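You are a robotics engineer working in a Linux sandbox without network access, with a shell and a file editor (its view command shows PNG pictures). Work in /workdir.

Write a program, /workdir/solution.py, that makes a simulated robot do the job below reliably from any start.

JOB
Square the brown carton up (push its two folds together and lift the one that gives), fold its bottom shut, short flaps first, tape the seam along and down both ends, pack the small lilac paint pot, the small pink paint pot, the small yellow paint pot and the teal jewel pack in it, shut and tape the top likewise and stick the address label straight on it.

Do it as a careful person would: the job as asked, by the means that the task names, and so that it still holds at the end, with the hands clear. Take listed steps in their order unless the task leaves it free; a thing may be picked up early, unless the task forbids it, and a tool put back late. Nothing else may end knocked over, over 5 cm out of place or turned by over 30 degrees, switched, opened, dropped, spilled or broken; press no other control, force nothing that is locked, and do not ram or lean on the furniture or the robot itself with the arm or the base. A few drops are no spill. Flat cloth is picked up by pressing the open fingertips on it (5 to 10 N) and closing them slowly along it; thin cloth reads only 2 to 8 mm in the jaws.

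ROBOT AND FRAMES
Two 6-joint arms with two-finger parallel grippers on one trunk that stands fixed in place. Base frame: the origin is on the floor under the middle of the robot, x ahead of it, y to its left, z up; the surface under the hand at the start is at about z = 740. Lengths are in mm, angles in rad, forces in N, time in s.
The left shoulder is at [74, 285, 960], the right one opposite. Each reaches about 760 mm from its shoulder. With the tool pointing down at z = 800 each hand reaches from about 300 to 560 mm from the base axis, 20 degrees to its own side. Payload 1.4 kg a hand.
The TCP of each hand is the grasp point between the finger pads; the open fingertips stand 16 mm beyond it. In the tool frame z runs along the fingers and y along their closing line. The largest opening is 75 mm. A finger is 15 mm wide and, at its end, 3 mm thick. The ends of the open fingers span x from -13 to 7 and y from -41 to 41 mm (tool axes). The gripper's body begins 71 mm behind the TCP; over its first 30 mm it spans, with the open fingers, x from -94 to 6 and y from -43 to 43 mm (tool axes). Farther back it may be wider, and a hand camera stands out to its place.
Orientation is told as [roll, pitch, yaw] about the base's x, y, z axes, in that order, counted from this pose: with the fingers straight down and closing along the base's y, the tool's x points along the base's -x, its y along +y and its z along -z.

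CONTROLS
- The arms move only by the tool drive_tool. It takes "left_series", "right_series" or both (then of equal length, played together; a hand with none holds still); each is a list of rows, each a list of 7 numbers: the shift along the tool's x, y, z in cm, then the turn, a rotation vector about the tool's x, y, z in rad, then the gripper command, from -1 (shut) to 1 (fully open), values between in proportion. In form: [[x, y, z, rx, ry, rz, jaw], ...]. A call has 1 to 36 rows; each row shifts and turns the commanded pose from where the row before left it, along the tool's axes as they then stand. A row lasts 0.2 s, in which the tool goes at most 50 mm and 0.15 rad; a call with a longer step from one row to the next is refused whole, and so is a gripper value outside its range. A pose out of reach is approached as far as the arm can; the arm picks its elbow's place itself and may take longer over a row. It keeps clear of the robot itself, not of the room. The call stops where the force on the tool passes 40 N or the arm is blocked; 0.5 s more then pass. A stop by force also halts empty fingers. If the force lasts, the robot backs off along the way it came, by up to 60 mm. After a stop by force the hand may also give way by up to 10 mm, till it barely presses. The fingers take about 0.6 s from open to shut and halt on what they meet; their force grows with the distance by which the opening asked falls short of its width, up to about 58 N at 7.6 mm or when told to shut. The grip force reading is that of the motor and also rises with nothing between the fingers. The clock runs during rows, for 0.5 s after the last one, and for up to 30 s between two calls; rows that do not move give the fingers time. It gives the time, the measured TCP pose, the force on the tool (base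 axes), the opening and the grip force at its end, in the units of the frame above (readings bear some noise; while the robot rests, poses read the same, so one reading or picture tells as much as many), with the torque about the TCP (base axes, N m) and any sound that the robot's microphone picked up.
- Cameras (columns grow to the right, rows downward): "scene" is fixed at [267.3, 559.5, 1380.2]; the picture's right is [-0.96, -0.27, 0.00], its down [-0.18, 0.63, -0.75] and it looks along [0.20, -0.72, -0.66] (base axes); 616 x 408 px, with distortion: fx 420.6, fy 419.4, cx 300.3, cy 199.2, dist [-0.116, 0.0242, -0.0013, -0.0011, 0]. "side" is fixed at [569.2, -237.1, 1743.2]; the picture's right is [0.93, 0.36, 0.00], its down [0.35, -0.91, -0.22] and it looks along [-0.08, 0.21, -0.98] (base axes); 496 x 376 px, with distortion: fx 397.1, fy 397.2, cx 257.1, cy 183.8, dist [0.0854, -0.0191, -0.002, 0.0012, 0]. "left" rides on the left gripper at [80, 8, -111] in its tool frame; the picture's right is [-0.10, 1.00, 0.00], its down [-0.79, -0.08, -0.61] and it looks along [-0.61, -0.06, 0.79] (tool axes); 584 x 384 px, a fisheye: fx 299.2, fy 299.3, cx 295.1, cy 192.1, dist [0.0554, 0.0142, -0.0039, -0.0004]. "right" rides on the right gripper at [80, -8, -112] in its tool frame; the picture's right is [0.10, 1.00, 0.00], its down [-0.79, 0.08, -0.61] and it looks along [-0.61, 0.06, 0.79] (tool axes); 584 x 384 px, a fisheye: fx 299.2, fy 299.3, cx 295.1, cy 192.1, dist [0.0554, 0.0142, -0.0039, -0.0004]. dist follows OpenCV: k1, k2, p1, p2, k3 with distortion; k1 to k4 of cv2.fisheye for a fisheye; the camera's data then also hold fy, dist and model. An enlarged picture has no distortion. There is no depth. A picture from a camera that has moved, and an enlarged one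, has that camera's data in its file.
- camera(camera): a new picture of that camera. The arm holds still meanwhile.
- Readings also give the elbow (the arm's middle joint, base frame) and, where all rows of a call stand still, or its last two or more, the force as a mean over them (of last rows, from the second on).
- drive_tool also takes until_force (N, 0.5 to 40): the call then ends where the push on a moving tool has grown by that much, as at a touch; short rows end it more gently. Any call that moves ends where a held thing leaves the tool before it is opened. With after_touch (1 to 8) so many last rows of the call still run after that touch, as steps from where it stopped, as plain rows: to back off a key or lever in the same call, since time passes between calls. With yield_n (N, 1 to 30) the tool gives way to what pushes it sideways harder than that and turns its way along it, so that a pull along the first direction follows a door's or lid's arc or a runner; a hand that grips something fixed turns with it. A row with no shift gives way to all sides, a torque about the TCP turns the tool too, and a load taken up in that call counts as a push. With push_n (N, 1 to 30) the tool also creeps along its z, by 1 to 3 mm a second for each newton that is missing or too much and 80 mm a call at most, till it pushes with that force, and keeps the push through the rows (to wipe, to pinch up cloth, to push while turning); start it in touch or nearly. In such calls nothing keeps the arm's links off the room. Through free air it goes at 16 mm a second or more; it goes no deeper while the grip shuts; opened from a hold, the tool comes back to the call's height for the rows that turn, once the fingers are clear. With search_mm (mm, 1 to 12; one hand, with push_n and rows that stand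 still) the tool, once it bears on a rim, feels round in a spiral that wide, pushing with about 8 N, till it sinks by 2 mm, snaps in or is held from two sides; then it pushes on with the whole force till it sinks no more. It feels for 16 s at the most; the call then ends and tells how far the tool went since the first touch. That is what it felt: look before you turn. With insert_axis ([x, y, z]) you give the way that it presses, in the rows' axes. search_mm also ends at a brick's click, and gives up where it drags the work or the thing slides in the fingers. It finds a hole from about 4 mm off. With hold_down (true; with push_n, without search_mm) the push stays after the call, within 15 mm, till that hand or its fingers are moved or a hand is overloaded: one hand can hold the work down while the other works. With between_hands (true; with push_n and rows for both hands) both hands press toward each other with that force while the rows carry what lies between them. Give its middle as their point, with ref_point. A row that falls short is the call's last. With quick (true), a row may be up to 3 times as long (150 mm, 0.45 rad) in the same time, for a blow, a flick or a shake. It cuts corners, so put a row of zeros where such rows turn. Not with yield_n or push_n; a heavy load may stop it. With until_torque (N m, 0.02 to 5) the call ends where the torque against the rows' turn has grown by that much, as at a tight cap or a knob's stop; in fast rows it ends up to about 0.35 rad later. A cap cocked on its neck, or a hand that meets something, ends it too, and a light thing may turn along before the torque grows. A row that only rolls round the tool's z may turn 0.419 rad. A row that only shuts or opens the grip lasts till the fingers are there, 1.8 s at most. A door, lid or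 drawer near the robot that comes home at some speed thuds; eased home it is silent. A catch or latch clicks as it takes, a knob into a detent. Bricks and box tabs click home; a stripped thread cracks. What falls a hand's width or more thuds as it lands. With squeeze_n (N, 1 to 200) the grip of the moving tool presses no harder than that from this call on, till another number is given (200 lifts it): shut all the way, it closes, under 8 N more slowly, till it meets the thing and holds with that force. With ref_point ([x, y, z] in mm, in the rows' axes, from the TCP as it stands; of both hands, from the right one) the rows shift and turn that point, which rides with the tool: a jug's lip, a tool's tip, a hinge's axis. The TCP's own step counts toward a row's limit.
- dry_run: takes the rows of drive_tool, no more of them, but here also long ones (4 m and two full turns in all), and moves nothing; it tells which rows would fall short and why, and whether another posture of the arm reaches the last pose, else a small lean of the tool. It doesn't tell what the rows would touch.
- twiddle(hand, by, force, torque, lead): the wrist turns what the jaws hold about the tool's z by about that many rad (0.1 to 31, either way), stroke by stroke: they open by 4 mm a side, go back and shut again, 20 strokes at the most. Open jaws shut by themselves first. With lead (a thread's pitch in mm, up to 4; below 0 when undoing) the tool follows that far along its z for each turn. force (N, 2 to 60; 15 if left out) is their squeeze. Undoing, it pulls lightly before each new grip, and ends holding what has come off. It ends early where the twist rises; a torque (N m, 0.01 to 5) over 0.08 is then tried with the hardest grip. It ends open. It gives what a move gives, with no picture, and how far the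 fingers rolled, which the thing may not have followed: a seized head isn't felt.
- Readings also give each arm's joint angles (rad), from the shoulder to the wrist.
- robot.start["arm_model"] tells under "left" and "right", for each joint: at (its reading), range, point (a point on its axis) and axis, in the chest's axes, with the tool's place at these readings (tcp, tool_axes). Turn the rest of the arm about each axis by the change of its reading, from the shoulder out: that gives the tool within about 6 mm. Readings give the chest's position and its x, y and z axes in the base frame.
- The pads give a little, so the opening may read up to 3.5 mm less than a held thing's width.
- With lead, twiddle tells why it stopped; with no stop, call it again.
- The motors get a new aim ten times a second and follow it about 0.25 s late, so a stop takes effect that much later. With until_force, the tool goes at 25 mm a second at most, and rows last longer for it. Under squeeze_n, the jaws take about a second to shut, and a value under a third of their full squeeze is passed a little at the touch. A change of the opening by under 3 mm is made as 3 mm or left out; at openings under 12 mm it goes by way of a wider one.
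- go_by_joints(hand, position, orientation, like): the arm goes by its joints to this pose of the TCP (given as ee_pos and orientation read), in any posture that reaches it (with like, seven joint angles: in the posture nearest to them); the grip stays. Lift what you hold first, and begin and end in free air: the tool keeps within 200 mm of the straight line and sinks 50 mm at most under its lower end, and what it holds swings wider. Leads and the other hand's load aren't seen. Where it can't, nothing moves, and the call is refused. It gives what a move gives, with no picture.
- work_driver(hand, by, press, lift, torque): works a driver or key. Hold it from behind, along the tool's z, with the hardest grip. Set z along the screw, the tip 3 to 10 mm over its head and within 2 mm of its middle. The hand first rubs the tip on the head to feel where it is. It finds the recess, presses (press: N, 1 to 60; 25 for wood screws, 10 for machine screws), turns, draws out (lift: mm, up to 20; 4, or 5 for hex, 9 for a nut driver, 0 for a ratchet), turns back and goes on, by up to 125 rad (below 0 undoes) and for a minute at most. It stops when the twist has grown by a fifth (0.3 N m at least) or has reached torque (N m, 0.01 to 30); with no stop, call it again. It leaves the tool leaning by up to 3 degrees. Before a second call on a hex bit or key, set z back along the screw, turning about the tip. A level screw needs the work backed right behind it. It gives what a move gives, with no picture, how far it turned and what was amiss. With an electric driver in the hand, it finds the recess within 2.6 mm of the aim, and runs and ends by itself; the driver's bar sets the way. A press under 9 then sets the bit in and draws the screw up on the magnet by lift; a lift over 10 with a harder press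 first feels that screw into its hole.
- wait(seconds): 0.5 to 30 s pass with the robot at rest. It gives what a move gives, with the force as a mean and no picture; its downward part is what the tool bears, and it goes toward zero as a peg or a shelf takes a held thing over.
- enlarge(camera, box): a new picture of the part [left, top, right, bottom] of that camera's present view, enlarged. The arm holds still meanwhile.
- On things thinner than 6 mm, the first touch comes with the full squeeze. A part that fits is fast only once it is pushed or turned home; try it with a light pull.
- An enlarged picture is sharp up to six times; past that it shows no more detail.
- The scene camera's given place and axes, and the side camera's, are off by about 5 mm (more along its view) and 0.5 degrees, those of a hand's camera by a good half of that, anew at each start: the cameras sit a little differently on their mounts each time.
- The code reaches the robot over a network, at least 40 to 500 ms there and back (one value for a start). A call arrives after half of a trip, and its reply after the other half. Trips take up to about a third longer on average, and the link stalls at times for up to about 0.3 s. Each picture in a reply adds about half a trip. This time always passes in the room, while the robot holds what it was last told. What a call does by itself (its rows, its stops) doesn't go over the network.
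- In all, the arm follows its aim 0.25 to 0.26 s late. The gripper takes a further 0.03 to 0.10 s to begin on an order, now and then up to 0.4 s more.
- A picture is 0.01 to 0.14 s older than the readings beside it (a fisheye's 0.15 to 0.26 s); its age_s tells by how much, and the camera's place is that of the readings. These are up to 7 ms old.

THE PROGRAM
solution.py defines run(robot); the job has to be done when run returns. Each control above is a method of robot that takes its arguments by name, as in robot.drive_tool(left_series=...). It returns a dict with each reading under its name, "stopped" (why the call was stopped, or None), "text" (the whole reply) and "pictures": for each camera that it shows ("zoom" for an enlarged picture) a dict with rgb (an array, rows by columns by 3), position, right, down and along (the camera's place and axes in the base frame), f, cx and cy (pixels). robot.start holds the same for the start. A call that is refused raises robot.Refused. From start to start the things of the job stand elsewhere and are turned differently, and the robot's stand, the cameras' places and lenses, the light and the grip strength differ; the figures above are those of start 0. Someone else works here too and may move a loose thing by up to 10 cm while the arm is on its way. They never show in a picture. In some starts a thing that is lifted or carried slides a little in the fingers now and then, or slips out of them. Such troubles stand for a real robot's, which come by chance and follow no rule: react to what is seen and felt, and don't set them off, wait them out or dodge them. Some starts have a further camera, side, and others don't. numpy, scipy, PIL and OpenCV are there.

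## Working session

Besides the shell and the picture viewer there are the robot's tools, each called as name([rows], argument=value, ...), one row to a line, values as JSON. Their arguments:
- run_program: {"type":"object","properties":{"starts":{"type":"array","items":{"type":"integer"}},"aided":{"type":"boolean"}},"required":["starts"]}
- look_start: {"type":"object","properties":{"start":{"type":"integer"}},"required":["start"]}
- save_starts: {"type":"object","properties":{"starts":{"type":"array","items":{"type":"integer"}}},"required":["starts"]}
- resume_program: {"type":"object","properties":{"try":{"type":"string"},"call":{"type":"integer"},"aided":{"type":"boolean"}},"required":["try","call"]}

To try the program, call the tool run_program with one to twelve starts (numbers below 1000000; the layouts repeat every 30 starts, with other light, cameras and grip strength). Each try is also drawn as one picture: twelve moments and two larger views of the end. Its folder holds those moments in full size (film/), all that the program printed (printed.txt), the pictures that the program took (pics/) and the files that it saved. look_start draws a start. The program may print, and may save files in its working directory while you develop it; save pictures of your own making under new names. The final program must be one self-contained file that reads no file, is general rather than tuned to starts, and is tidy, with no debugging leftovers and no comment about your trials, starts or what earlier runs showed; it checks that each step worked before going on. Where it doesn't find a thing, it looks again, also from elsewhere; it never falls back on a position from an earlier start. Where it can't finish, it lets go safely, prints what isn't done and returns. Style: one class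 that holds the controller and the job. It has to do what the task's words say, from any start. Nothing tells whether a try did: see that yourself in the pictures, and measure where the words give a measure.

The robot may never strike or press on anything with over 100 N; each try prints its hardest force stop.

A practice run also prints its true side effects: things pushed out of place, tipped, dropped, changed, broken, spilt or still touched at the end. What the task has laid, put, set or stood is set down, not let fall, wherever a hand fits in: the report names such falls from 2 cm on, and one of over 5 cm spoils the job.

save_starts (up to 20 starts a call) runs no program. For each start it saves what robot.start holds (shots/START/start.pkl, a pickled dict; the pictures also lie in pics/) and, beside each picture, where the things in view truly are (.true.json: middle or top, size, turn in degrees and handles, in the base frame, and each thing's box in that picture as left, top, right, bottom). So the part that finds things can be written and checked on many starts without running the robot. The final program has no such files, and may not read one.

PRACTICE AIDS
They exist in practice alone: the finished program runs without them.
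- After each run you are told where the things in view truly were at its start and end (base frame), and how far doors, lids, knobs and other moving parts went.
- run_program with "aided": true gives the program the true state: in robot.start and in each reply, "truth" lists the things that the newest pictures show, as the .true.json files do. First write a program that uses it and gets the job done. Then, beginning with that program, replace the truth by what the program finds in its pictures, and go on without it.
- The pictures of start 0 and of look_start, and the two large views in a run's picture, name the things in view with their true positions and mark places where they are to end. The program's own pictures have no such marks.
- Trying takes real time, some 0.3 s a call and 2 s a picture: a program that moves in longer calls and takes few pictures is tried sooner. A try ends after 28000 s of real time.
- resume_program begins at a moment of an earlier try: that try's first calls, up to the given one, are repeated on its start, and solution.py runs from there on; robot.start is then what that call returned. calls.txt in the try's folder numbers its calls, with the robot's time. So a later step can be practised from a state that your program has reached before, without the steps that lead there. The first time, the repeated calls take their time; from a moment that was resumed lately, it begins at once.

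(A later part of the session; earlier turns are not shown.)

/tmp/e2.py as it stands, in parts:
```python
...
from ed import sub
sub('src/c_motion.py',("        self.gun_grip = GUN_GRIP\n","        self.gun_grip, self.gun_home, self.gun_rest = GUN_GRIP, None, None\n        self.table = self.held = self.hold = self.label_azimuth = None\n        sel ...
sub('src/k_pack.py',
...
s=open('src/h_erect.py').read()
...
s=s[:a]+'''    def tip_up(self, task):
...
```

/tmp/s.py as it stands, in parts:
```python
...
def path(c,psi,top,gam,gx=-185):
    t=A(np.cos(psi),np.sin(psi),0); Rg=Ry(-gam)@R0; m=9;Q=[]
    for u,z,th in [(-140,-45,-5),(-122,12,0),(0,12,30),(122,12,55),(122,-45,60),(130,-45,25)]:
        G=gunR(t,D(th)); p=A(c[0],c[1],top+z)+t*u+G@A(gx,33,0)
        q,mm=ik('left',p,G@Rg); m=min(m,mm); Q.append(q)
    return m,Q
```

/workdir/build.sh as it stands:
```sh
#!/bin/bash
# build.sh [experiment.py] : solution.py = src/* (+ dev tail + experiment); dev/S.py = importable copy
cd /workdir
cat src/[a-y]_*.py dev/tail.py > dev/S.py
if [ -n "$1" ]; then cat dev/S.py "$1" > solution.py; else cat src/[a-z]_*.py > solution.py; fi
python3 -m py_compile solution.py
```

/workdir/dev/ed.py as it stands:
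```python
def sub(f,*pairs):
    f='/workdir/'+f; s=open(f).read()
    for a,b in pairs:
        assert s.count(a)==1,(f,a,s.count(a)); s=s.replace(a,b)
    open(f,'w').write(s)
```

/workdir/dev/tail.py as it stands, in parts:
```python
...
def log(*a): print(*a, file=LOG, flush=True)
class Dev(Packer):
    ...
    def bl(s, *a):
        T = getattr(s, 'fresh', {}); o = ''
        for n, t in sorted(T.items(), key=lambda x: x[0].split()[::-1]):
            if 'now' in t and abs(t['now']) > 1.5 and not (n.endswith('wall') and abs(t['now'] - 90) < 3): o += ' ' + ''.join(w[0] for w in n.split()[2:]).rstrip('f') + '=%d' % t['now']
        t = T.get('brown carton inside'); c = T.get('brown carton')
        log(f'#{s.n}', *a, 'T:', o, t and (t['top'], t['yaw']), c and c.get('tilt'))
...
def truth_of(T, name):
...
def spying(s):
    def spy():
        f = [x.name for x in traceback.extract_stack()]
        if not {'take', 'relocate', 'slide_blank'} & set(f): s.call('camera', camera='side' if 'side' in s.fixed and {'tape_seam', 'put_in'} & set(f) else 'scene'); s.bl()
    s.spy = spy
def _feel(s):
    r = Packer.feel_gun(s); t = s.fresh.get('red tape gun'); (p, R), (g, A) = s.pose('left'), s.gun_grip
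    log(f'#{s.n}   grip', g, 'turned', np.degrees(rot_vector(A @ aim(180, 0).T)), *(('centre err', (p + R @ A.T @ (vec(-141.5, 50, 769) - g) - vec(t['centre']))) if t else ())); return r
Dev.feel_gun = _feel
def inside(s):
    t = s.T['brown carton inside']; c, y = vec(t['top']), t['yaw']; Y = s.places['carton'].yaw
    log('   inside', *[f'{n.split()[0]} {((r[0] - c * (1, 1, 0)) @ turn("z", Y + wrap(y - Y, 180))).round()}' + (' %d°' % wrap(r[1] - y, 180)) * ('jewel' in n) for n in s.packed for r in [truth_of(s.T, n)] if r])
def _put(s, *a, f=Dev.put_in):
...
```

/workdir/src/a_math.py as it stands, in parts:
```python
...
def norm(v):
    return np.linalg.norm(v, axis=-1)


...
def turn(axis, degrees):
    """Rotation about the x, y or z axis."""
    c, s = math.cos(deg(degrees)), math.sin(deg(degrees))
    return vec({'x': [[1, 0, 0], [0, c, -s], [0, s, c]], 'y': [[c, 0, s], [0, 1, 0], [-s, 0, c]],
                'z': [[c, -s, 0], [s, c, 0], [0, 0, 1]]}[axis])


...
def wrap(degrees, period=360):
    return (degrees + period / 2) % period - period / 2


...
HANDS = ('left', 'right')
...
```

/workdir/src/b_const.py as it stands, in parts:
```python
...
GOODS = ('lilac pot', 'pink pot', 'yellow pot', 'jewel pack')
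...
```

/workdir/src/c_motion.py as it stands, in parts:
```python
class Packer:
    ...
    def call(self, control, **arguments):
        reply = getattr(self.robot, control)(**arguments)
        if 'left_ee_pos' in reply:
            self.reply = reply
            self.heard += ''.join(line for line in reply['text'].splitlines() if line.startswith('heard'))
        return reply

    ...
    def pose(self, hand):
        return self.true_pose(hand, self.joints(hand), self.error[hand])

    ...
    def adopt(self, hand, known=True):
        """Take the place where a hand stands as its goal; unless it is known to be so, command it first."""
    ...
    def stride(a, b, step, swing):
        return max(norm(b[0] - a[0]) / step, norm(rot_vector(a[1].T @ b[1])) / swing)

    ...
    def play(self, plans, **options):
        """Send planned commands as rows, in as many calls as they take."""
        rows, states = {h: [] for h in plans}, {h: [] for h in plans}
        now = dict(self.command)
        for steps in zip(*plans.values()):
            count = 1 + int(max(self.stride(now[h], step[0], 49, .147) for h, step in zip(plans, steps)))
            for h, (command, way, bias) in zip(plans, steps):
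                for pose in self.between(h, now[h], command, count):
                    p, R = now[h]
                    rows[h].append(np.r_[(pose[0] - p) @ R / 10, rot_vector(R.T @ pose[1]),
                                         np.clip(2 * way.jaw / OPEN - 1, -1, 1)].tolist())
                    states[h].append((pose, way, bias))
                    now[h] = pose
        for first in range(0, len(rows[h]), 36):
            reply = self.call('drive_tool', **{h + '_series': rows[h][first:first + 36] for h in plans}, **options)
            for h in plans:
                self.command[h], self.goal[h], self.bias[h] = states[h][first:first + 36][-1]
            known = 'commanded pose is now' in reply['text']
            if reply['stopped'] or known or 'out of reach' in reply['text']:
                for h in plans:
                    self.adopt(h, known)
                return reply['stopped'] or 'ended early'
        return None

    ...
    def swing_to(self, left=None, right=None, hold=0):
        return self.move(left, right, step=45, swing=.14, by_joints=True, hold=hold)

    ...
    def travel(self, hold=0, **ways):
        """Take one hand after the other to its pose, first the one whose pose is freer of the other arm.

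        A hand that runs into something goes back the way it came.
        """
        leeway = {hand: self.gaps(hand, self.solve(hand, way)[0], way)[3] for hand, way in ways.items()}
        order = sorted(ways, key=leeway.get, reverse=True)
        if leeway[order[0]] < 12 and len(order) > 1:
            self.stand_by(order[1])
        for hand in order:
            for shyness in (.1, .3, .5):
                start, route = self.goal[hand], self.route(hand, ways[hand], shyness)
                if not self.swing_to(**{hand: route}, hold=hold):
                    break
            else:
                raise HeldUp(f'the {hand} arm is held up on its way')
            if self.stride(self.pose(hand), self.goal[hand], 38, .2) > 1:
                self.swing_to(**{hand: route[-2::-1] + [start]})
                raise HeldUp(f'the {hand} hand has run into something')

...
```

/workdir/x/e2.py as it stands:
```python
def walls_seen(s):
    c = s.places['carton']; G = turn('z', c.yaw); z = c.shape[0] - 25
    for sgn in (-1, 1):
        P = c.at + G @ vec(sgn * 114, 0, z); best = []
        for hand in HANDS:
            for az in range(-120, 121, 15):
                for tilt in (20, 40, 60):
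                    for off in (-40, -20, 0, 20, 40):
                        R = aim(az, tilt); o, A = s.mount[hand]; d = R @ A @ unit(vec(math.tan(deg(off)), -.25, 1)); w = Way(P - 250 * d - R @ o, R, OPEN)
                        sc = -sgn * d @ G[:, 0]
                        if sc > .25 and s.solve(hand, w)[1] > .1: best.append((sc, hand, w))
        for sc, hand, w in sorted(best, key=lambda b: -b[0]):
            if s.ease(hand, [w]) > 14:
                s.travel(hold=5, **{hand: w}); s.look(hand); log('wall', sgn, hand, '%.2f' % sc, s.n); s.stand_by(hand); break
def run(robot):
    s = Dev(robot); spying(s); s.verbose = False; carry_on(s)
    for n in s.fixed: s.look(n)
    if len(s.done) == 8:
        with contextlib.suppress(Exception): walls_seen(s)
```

```bash
cd /workdir; for d in runs/09[3-9]_* runs/10[01]_*; do [ -f $d/log.txt ] && { l=$(grep '   inside' $d/log.txt | tail -2 | sed 's/\. / /g; s/\.\]/]/g; s/\[ */[/g; s/  */ /g; s/ 76[05]\]/]/g; s/inside//' | tr '\n' '|'); [ -n "$l" ] && echo "${d#runs/} $l"; }; done; grep -h "commanded pose is now" runs/*/log.txt | cut -c1-330 | sed 's/^#[0-9]* //' | sort | uniq -c | sort -rn | head -8
```

```text
093_start0   jewel [-31 -31] 0° pink [-27 36] lilac [21 29]|  jewel [-37 -31] -5° pink [-26 37] lilac [21 37] yellow [21 -36]|
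093_start1   jewel [-34 -34] -1° pink [-27 37] yellow [25 31]|  jewel [-34 -34] -1° pink [-27 37] yellow [25 33] lilac [27 -36]|
093_start17   lilac [-24 -41] jewel [-36 35] 1° yellow [22 35]|  lilac [-25 -40] jewel [-36 37] 1° yellow [22 36] pink [25 -32]|
093_start21   jewel [-32 -36] 0° lilac [-26 36] yellow [21 35]|  jewel [-35 -36] 3° lilac [-26 36] yellow [21 35] pink [23 -36]|
093_start26   lilac [-26 -37 766] pink [-30 37] yellow [18 30]|  lilac [-30 -40 766] pink [-30 37] yellow [17 39] jewel [36 -37 761] -4°|
093_start4   pink [-20 -35] yellow [-18 38 762] jewel [43 26] 1°|  pink [-29 -34] yellow [-18 38 763] jewel [45 29] -1° lilac [19 -36]|
093_start7   jewel [-29 -34] 1° lilac [-17 38 763] yellow [28 35 766]|  jewel [-37 -34] -5° lilac [-17 38 763] yellow [28 35 766] pink [20 -38]|
096_start14   lilac [-18 -35] pink [-31 34] jewel [28 29] 2°|  lilac [-31 -37 766] pink [-31 33] jewel [28 29] 3° yellow [15 -36 764]|
096_start16   yellow [-23 -41] jewel [-53 42] -13° lilac [7 28 771]|  yellow [-31 -42] jewel [-55 43] -10° lilac [4 41 763] pink [20 -37]|
096_start19   lilac [-21 -34] jewel [-37 37] 3° yellow [22 37]|  lilac [-34 -34 766] jewel [-36 38] 3° yellow [22 37] pink [12 -34 763]|
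096_start36   jewel [-29 -34] 0° lilac [-28 41] yellow [21 31]|  jewel [-46 -36] 8° lilac [-26 40] yellow [22 30] pink [31 -34 768]|
096_start38   pink [-21 -35] yellow [-41 41 766] lilac [8 33 771]|  pink [-21 -35] yellow [-41 41 766] lilac [8 33 771] jewel [52 -37] 2°|
096_start41   pink [-21 -32] lilac [-29 37] jewel [30 31] 2°|  pink [-26 -33] lilac [-29 37] jewel [30 31] 2° yellow [21 -34]|
096_start43   jewel [-33 -41] -2° yellow [-28 34] lilac [20 34]|  jewel [-43 -43] 1° yellow [-29 33] lilac [18 33] pink [24 -40]|
096_start63   lilac [-22 -35] pink [-19 38] yellow [23 34]|  lilac [-29 -39] pink [-19 38] yellow [23 34] jewel [37 -37] -4°|
100_start20   yellow [-23 -41] jewel [-51 39] -3° lilac [12 30 763]|  yellow [-23 -41] jewel [-50 38] -4° lilac [10 35 763] pink [23 -32]|
100_start22   jewel [-32 -36] -1° yellow [-26 36] pink [23 33]|  jewel [-34 -35] -1° yellow [-27 36] pink [21 34] lilac [24 -33]|
100_start23   yellow [-26 -37] pink [-31 38] jewel [38 36] -3°|  yellow [-26 -37] pink [-31 38] jewel [37 36] -2° lilac [23 -34]|
100_start25   jewel [-35 -37] 0° lilac [-28 31] yellow [23 37]|  jewel [-36 -38] 0° lilac [-28 31] yellow [23 37] pink [23 -32]|
100_start27   jewel [-35 -32 761] -5° pink [-29 39] lilac [19 34]|  jewel [-38 -32 761] -4° pink [-29 39] lilac [19 34] yellow [20 -34 766]|
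100_start28   lilac [-19 -42] jewel [-47 38] -9° yellow [16 33 771]|  lilac [-30 -46 766] jewel [-49 38] -8° yellow [11 46 763] pink [15 -36 763]|
100_start39   yellow [-20 -40] jewel [-62 41] -5° pink [8 32 763]|  yellow [-21 -40] jewel [-62 41] -6° pink [7 33 763] lilac [26 -32]|
100_start42   pink [26 32 766] lilac [20 -43]|  pink [-25 -32] lilac [-26 43] jewel [44 47] 1°|
100_start44   jewel [-39 -31 761] 2° pink [-28 38] lilac [20 36]|  jewel [-40 -30 761] 1° pink [-28 38] lilac [21 36] yellow [19 -37]|
100_start48   yellow [-22 -36] pink [-26 35] lilac [23 37]|  yellow [-25 -37] pink [-26 35] lilac [22 36] jewel [36 -34] -4°|
101_start42   pink [-30 -32] lilac [-26 43] jewel [43 47] 1° yellow [25 -38]|
      2 note: 'stopped in row 4 (left hand): the force on the tool passed its limit at 40 N (the readings are from after the stop); the commanded pose is now the measured one' stopped in row 4 (left hand): the force on the tool passed its limit at 40 N (the readings are from after the stop); the commanded pose is now the measured o
      2 note: 'stopped in row 3 (right hand): the held thing left the tool; the commanded pose is now the measured one' stopped in row 3 (right hand): the held thing left the tool; the commanded pose is now the measured one
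      2 note: 'stopped in row 14 (left hand): the force on the tool passed its limit at 40 N (the readings are from after the stop); the commanded pose is now the measured one' stopped in row 14 (left hand): the force on the tool passed its limit at 40 N (the readings are from after the stop); the commanded pose is now the measured 
      2 note: 'stopped in row 1 (right hand): the held thing left the tool; the commanded pose is now the measured one' stopped in row 1 (right hand): the held thing left the tool; the commanded pose is now the measured one
      2 note: 'stopped in row 1 (left hand): the force on the tool passed its limit at 40 N (the readings are from after the stop); the commanded pose is now the measured one' stopped in row 1 (left hand): the force on the tool passed its limit at 40 N (the readings are from after the stop); the commanded pose is now the measured o
      1 r at [356.3   3.5 845.1] err [0. 0. 0.] rot [0. 0. 0.] F [-0.3 -0.1 -2.3] w 0.0 41.2 stopped in row 7 (right hand): the held thing left the tool; the commanded pose is now the measured one
      1 r at [ 492.8 -212.9  778.2] err [0. 0. 0.] rot [0. 0. 0.] F [ 0.8 -4.3 -0.2] w 0.0 37.1 stopped in row 2 (right hand): the arm was blocked; the commanded pose is now the measured one
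      1 r at [ 444.2 -159.3  753. ] err [0. 0. 0.] rot [0. 0. 0.] F [ 0.2 -4.1  1.4] w 0.0 43.9 stopped in row 13 (left hand): the arm was blocked (hand on something outside); the commanded pose is now the measured one
```

```bash
cd /workdir; cat src/j_tape.py
```

```text
    # ------------------------------------------------------------ the tape gun
    # It lies with its handle toward the robot, but tapes only when held with the hand turned half round.
    # So it is first swung round on the table, to a rest where the hand can take it either way.

    @staticmethod
    def gripping(hand, azimuth, tilt):
        way = Way(HANDLE + vec(min(tilt, 0) * 1.5, 0, 0), aim(azimuth, tilt), 55, STILL)
        return [shifted(way, 75 * UP)], [shifted(way, 35 * UP)], [way]

    def hold_gun(self, p, R):
        """Note the left hand's pose in the frame of the gun that it holds."""
        self.gun_grip = p, R
        self.load['left'] = 4.3, (vec(-127, 33, 765) - p) @ R
        self.contact['left'] = (ROLLER - p) @ R
        self.cargo['left'] = gun_cargo(p, R)

    def holds_gun(self):
        """Whether the left hand still has it; if not, the hand makes way and the gun is looked for."""
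        if 18 < self.width('left') < 27:
            return True
        self.drop_gun(self.gun_under_hand())
        self.inspect('tape gun', ['left'])
        return False

    def gun_under_hand(self):
        (p, R), (grip, axes) = self.pose('left'), self.gun_grip
        yaw = bearing(R @ axes[0])
        return Place((p - turn('z', yaw) @ grip) * (1, 1, 0), yaw)

    def drop_gun(self, place):
        self.load['left'], self.cargo['left'], self.contact['left'] = None, None, 10 * UP
        self.gun_grip = GUN_GRIP
        self.move(left=Way(force=STILL), hold=1)
        self.grip('left', 55)
        self.note('tape gun', place)
        self.move(left=shifted(self.goal['left'], 75 * UP), step=15)

    def grasp_gun(self, recipe, styles):
        """Take the gun by its handle and lift it a little; False if it does not come."""
        plan = self.approach('tape gun', {'left': (recipe, styles)})
        self.follow(plan, 1, step=15)
        self.settle('left')
        self.follow(plan, 2, step=6)
        self.settle('left', tries=1)
        self.grip('left', 0, squeeze_n=200)
        place, (p, R) = self.forget('tape gun'), self.pose('left')
        G, planned = turn('z', place.yaw), plan['left'][2][0]
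        self.hold_gun(((p - place.at) @ G) * (1, 0, 1) + HANDLE * (0, 1, 0), G.T @ planned.R)
        if 18 < self.width('left') < 27:
            self.move(left=shifted(self.goal['left'], 22 * UP), step=6, hold=2)
        return self.holds_gun()

    def lay_gun(self, place):
        grip, axes = self.gun_grip
        way = carried(place, [Way(vec(*grip[:2], max(grip[2], GUN_GRIP[0][2])), axes, 0, STILL)])[0]
        if norm(self.goal['left'].p - way.p) > 30:
            self.travel(left=shifted(way, 60 * UP))
        if self.holds_gun():
            self.move(left=shifted(way, 22 * UP), step=8)
            self.settle('left', tries=1)
            self.move(left=shifted(way, 2 * UP), step=6)
            self.relieve('left')
            self.drop_gun(place)

    def swing_gun(self, station):
        def carrying(hand, *style):
            legs = self.gripping(hand, *style)
            return (*legs, towed(legs[2][0], self.places['tape gun'], station))

        start = self.places['tape gun']
        if self.grasp_gun(carrying, [(0, tilt) for tilt in GUN_TILTS]):
            way = Way(self.gun_grip[0] + 22 * UP, self.gun_grip[1], 0, STILL)
            ways = carried(start, towed(way, start, station))
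            for part in (ways[1:3], ways[3:]):
                self.move(left=part, step=14, swing=.07)
                if not self.holds_gun():
                    return
            self.lay_gun(station)
            self.locate('tape gun', ['left'])

    def fetch_gun(self):
        """Take the gun with the hand turned half round."""
        either = [{'left': (self.gripping, styles)} for styles in ([(180, 6)], [(0, tilt) for tilt in GUN_TILTS])]
        feet = vec([(-230, 33, 0), (-105, 90, 0), (-105, 20, 0), (-45, 20, 0)])
        yaw = 70 + self.table.yaw / 3
        ideal = Place(vec(310, 290 + self.table.yaw, 0) - turn('z', yaw) @ HANDLE * (1, 1, 0), yaw)
        for _ in range(4):
            self.position('tape gun', self.swing_gun, ideal, range(-24, 17, 8), either, feet)
            self.gun_rest = self.places['tape gun']
            if self.grasp_gun(self.gripping, [(180, 6)]):
                return
        raise Trouble('the tape gun does not come up')

    def return_gun(self):
        """Put the gun back as it lay at first."""
        for _ in range(4):
            now = self.inspect('tape gun', ['left'])
            if norm(now.at - self.gun_home.at) < 20 and abs(now.yaw - self.gun_home.yaw) < 8:
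                return
            self.swing_gun(self.gun_home)
        raise Trouble('the tape gun is not back in its place')

    def feel_gun(self):
        """Measure how the gun sits in the hand; the scene camera has the last word on where its roller is.

        Returns by how many degrees it has swung in the fingers.
        """
        (p, R), (grip, axes) = self.pose('left'), self.gun_grip
        views = [view._replace(at=grip + axes @ R.T @ (view.at - p), R=axes @ R.T @ view.R)
                 for view in map(self.look, ('left', 'scene'))]
        rough = [fit(views, held_gun, Place(STILL, 0, (pitch, 0)), (4, .5, 2, 4), 8) for pitch in (-7, -3, 0, 3, 7, 12, *range(18, 49, 6))]
        both, place = max(((place.match, fit(views[1:], held_gun, place, (1, .7, 3, 3), 8)) for place in rough),
                          key=lambda found: found[0] + found[1].match - .018 * min(abs(found[1].shape[0]), 8))
        if both > .3:
            swung = turn('z', place.yaw) @ turn('y', place.shape[0])
            origin = place.at + turn('z', place.yaw) @ (HANDLE + place.shape[1] * UP) - swung @ HANDLE
            self.hold_gun((grip - origin) @ swung, swung.T @ axes)
        return math.degrees(norm(rot_vector(self.gun_grip[1].T @ aim(180, 0))))

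    def ready_gun(self):
        """Hold the gun over the carton; where it has swung in the fingers, take it anew."""
        for allowed in (9, 12, 15, 20):
            if self.cargo['left'] is None:
                self.set_up(28, range(-12, 19, 6), [self.taping()])
                self.station = self.places['carton']
                self.fetch_gun()
            self.stand_by('right')
            self.travel(hold=4, left=carried(self.places['carton'], self.rolling('left')[0])[0])
            if self.holds_gun():
                if self.feel_gun() < allowed:
                    return
                self.lay_gun(self.gun_rest)
        raise Trouble('the tape gun does not stay in the fingers')

    # ------------------------------------------------------------ taping
    # The tape sticks only where the roller presses on the seam. It is heard to rip off the roll as it is laid,
    # and to snap where the strip parts.

    def roller(self, x, z, tilt, ahead=0, down=0):
        """The way that has the roller's middle at x along the seam and z above it, the gun leaning ahead by the tilt."""
        grip, axes = self.gun_grip
        G = turn('y', tilt) @ vec([0, -1, 0], [0, 0, 1], [-1, 0, 0])
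        middle = vec(x, 0, self.places['carton'].shape[0] + 1.7 + z)
        return Way(middle + G @ (grip - ROLLER), G @ axes, 0, vec(ahead, 0, -down))

    def rolling(self, hand, drift=0):
        """The gun's start and its farthest poses; the drift allows for the carton's giving way to the right."""
        stops = ((-160, 75, 0), (-150, 21, 20), (-143, -50, 18), (-126, -50, 9), (-104, 12, 12), (100, 12, 46), (134, 6, 56),
                 (125, -66, 58), (132, -60, 25), (154, -60, 30), (154, 50, 30))
        cargo = gun_cargo(*self.gun_grip)
        first, *rest = (shifted(self.roller(*stop), vec(0, -drift, 0), cargo=cargo) for stop in stops)
        return [shifted(first, vec(0, 35, 0))], rest

    def barring(self, hand, azimuth):
        """The shut right fingers lie across both long flaps: first ahead of the roller, then behind it."""
        top = self.places['carton'].shape[0] + 1.7

        def bar(x, angle, force=0, lift=0, back=0):
            R = aim(azimuth, np.interp(angle, (45, 90), (78, 86)))
            across = np.interp(angle, (45, 90), (37, 25)) / math.sin(deg(azimuth)) - back
            point = vec(x, 0, top + FLAP * math.cos(deg(angle)) + lift) + across * heading(azimuth)
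            return Way(point - R @ vec(7, 0, 16), R, 0, -force * UP)

        def leave(x):
            return [bar(x, 90), bar(x, 90, lift=20), bar(x, 90, lift=45, back=90)]

        return ([bar(48, 45, lift=55)], [bar(48, 45, lift=18)], [bar(48, a, np.interp(a, (45, 90), (3, 18))) for a in (45, 58, 68, 78, 90)],
                leave(48), [bar(-30, 90, lift=45, back=90), bar(-30, 90, lift=22), bar(-30, 90, 18)], leave(-30))

    def taping(self, drift=10):
        return {'left': (self.rolling, [(drift,)]), 'right': (self.barring, [(73,), (68,), (64,), (81,)])}

    def roller_at(self):
        """Where the roller is: along the seam, to its left and above it."""
        p, R = self.pose('left')
        return (p + R @ self.contact['left'] - self.seam.at) @ turn('z', self.seam.yaw) - (self.places['carton'].shape[0] + 1.7) * UP

    def correct_seam(self, shift):
        self.seam = self.seam._replace(at=self.seam.at + turn('z', self.seam.yaw) @ shift)

    def roll(self, *stops, lays=False, step=5, **options):
        """Take the roller through some stops, steering it toward the seam; returns whether it laid tape."""
        rips, self.stop = self.heard.count('rip'), stops[-1]
        ways = [shifted(self.roller(*stop), vec(0, self.steer, 0)) for stop in stops]
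        if self.move(left=carried(self.seam, ways), step=step, **options):
            raise Trouble('the tape gun is held up')
        self.steer = np.clip(self.steer - .5 * self.roller_at()[1], -7, 7)
        laid = self.heard.count('rip') > rips
        if lays and (not laid or 'snap' in self.heard):
            raise Trouble('the tape does not stick all along')
        return laid

    def round_edge(self, stops, sense):
        """Take the roller up (1) or down (-1) round an edge of the carton, and see that it gets there."""
        self.roll(*stops, step=6, hold=2)
        x, z, tilt = stops[-1][:3]
        for more in np.arange(1, 8) * .8:
            if (z - self.roller_at()[2]) * sense < 7:
                return
            self.roll((x, z, tilt, .5 + .7 * more * (sense < 0), -sense * more), hold=2)
        raise Trouble('the roller does not get round the edge')

    def tape_near_end(self, press):
        """Start the tape half way down the near wall, and roll it up and on to the flaps."""
        self.roll((-152, 40, 18), (-150, 21, 20), (-143, -50, 18), step=18)
        self.settle('left')
        self.heard = ''
        taken = self.roll((-131, -50, 12, 1), (-126, -50, 9, press), hold=3)
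        if not self.roll((-126, -26, 13, press)) and not taken:
            raise Trouble('the tape does not take')
        self.heard = ''
        for z in range(-20, 11, 5):
            laid, at = self.roll((-126, z, min(20, 24 + z * .4), press)), self.roller_at()
            if at[2] > (-28 if laid else -11):
                break
        if at[0] < -119:
            self.correct_seam(vec(max(at[0] + 125.5, -6), 0, 0))
        self.round_edge([(-127, z, 20, 1), (-125, 14, 18, .5), (-107, 16, 14, .5)], 1)
        self.roll((-105, 12, 12, .5, 4), (-104, 12, 12, .5, 10), (-50, 12, 12, .5, 12), lays=True)

    def tape_top(self):
        """Roll along the seam; as the gun leans over, its roller tends to the left."""
        for x, tilt in ((-8, 22), (34, 36), (76, 46)):
            self.correct_seam(vec(0, -1.3, 0))
            self.roll((x, 12, tilt, .5, 12), step=8, lays=True)

    def tape_far_end(self, press):
        """Roll the tape over the far edge and down the wall, then tip the gun back till its blade cuts."""
        for x in range(92, 130, 4):
            self.roll((x, 12, 46, .5, 9))
            if self.roller_at()[0] > 97:
                break
        self.correct_seam(UP * np.clip(self.roller_at()[2] - 11, -8, 8))
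        stops = [(104, 12, 48, .5, 1.5), (118, 13, 52, .5, .5), (135, 6, 56)]
        for z in (-13, -20, -27):
            self.round_edge(stops + [(135, z, 58)], -1)
            self.settle('left')
            self.roll((125, z, 58, -press), hold=3)
            rips = self.heard.count('rip')
            if self.roller_at()[0] > 120:
                self.roll((125, z - 22, 58, -press))
                if self.roller_at()[2] < -14:
                    break
            stops = [(125, z, 58), (135, z, 58)]
        unbroken = 'snap' not in self.heard
        for z in range(-52, -81, -4):
            self.roll((125, z, 58, -press))
            if self.roller_at()[2] < -43:
                break
            unbroken = 'snap' not in self.heard
        if not unbroken or self.roller_at()[2] > -43 or self.heard.count('rip') == rips:
            raise Trouble('the tape does not stick down the far wall')
        for force in press * vec(1, 1.2, 1.4):
            self.roll(*((x, z + 3, tilt, -force) for x, tilt in ((125, 45), (127, 35), (132, 25))), hold=2)
            if self.heard.endswith('snap'):
                return

    def lift_gun(self):
        x, z, tilt = self.stop[:3]
        out = x + np.sign(x) * 22 * (z < 0)
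        stops = (x, z, tilt), (out, z, 20 if x < 0 else 30), (out, 50, 20 if x < 0 else 30)
        self.move(left=carried(self.seam, [self.roller(*stop) for stop in stops]), step=10)

    def tape_seam(self, aside, press):
        """One run of the gun, so far to the left of where the seam is seen."""
        plan, place = self.approach('carton', self.taping(0)), self.places['carton']
        if norm(place.at - self.station.at) > 30 or self.follow(plan, 1, ['right'], step=15):
            raise Trouble('the carton does not stand right for taping')
        self.settle('right', tries=1)
        if self.follow(plan, 2, ['right'], step=7, hold=4):
            self.move(right=plan['right'][1] + plan['right'][0], step=12)
            raise Trouble('the right hand does not get the flaps down')
        self.expect(long=90)
        self.seam = self.note('carton', self.track(self.pictures_of(self.middle('carton')), 'carton') or self.places['carton'])
        bar, self.steer = self.moved_along(plan, place, self.seam)['right'], 0
        self.correct_seam(vec(0, aside, 0))
        retreat = bar[2][::-1] + bar[1] + bar[0]
        try:
            self.tape_near_end(press)
            self.move(right=bar[3], step=15)
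            retreat = bar[3][-1]
            self.tape_top()
            self.move(right=bar[4], step=12, hold=1)
            retreat = bar[5]
            self.tape_far_end(press)
        finally:
            self.lift_gun()
            self.move(right=retreat, step=12)

    def tape(self):
        """Run the gun over the seam until a strip lies on it from end to end."""
        for aside, press in ((0, 6.5), (-4, 6.5), (5, 7), (-9, 7), (10, 7)):
            self.ready_gun()
            try:
                return self.tape_seam(aside, press)
            except Trouble as trouble:
                print(f'Taping once more: {trouble}')
                self.stand_by('right')
                self.read_flaps(47, 90)
            place = self.places['carton']
            if norm(place.at - self.station.at) > 15 or self.rehearse('carton', place, [self.taping(0)])[0] < 3:
                self.lay_gun(self.gun_rest)
        raise Trouble('the tape does not stick')

    def close(self, end, later, sweep=0):
        """Fold and tape the end that is up, at a place that also suits the task that follows."""
        steps = self.fold_shorts, lambda: self.fold_longs([self.taping(), later], sweep), self.tape
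        if self.closed[end] == 2:
            self.inspect('carton')
            self.read_flaps(5, 47, 90)
            self.closed[end] -= min(self.places['carton'].shape[2::2]) < 30
        for step in steps[self.closed[end]:]:
            step()
            self.closed[end] += 1
        if self.cargo['left'] is not None:
            self.stand_by('right')
            self.lay_gun(self.gun_rest)
        if min(self.inspect('carton').shape[2::2]) < 75:
            self.closed[end] = 2
            raise Trouble('the taped flaps have come up again')
```

```bash
cd /workdir; cat > /tmp/e.py <<'EOF'
import sys; sys.path.insert(0,'dev')
from ed import sub
sub('src/c_motion.py',
('''                for h in plans:
                    self.adopt(h, known)
                return reply['stopped'] or 'ended early'
''','''                for h in HANDS if known else plans:
                    self.adopt(h, known and h in plans)
                return reply['stopped'] or 'ended early'
'''),
('''            if self.stride(self.pose(hand), self.goal[hand], 38, .2) > 1:
                self.swing_to(''','''            if self.stride(self.pose(hand), self.goal[hand], 38, .2) > 1:
                self.adopt(hand, False)
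                self.swing_to('''))
sub('dev/tail.py',
("""s.call('camera', camera='side' if 'side' in s.fixed and {'tape_seam', 'put_in'} & set(f) else 'scene'); s.bl()
""","""
            s.call('camera', camera='side' if 'side' in s.fixed and {'tape_seam', 'put_in'} & set(f) else 'scene'); s.bl()
            if 'put_in' in f and s.packed:
                with contextlib.suppress(Exception): inside(s, GOODS, s.fresh)
"""),
("def inside(s):","def inside(s, names=None, T=None):"),
("""log('   inside', *[f'{n.split()[0]} {((r[0] - c * (1, 1, 0)) @ turn("z", Y + wrap(y - Y, 180))).round()}' + (' %d°' % wrap(r[1] - y, 180)) * ('jewel' in n) for n in s.packed for r in [truth_of(s.T, n)] if r])""",
"""log('   inside' if T is None else '     now', *[f'{n.split()[0]} {((r[0] - c * (1, 1, 0)) @ turn("z", Y + wrap(y - Y, 180))).round()}' + (' %d°' % wrap(r[1] - y, 180)) * ('jewel' in n) for n in names or s.packed for r in [truth_of(T or s.T, n)] if r and norm((r[0] - c)[:2]) < 130])"""))
EOF
python3 /tmp/e.py; grep -n "def spying" -A9 dev/tail.py | cut -c1-170; ./build.sh x/e2.py; python3 -c "
import sys; sys.path.insert(0,'dev'); import S"; rm -rf runs/102_*; du -sh runs/* | sort -h | tail -3
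```

```text
164:def spying(s):
165-    def spy():
166-        f = [x.name for x in traceback.extract_stack()]
167-        if not {'take', 'relocate', 'slide_blank'} & set(f): 
168-            s.call('camera', camera='side' if 'side' in s.fixed and {'tape_seam', 'put_in'} & set(f) else 'scene'); s.bl()
169-            if 'put_in' in f and s.packed:
170-                with contextlib.suppress(Exception): inside(s, GOODS, s.fresh)
171-    s.spy = spy
172-def _feel(s):
173-    r = Packer.feel_gun(s); t = s.fresh.get('red tape gun'); (p, R), (g, A) = s.pose('left'), s.gun_grip
741M	runs/079_start4
792M	runs/077_start7
1.1G	runs/079_start5
```

```bash
cd /workdir; grep -n "runs/" dev/see1.py dev/ideal.py v/fin.py | cut -c1-200; for d in runs/0[0-8]*_start* runs/09[0-5]_start*; do rm -rf $d/views; done; du -sh runs; ./build.sh x/e2.py; tail -5 solution.py
```

```text
dev/see1.py:3:def raw(n): return fetch(sorted(glob.glob(f'/workdir/runs/*_start{n}/shots.pkl'))[-1])
dev/see1.py:25:LAYS=[int(f.split('start')[1].split('/')[0]) for f in glob.glob('/workdir/runs/*/shots.pkl')]; LAYS=sorted({n for n in LAYS if n<30})
v/fin.py:5:    st=sorted(glob.glob(f'../runs/{run}/st_*.pkl'),key=num); d=fetch(st[-1]); c=d['places']['carton']; G=turn('z',c.yaw); n0=num(st[-2])-6
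v/fin.py:6:    V=[(num(f),fetch(f)[0]) for f in glob.glob(f'../runs/{run}/views/*.pkl') if num(f)>=n0]; out=[]
5.4G	runs
def run(robot):
    s = Dev(robot); spying(s); s.verbose = False; carry_on(s)
    for n in s.fixed: s.look(n)
    if len(s.done) == 8:
        with contextlib.suppress(Exception): walls_seen(s)
```

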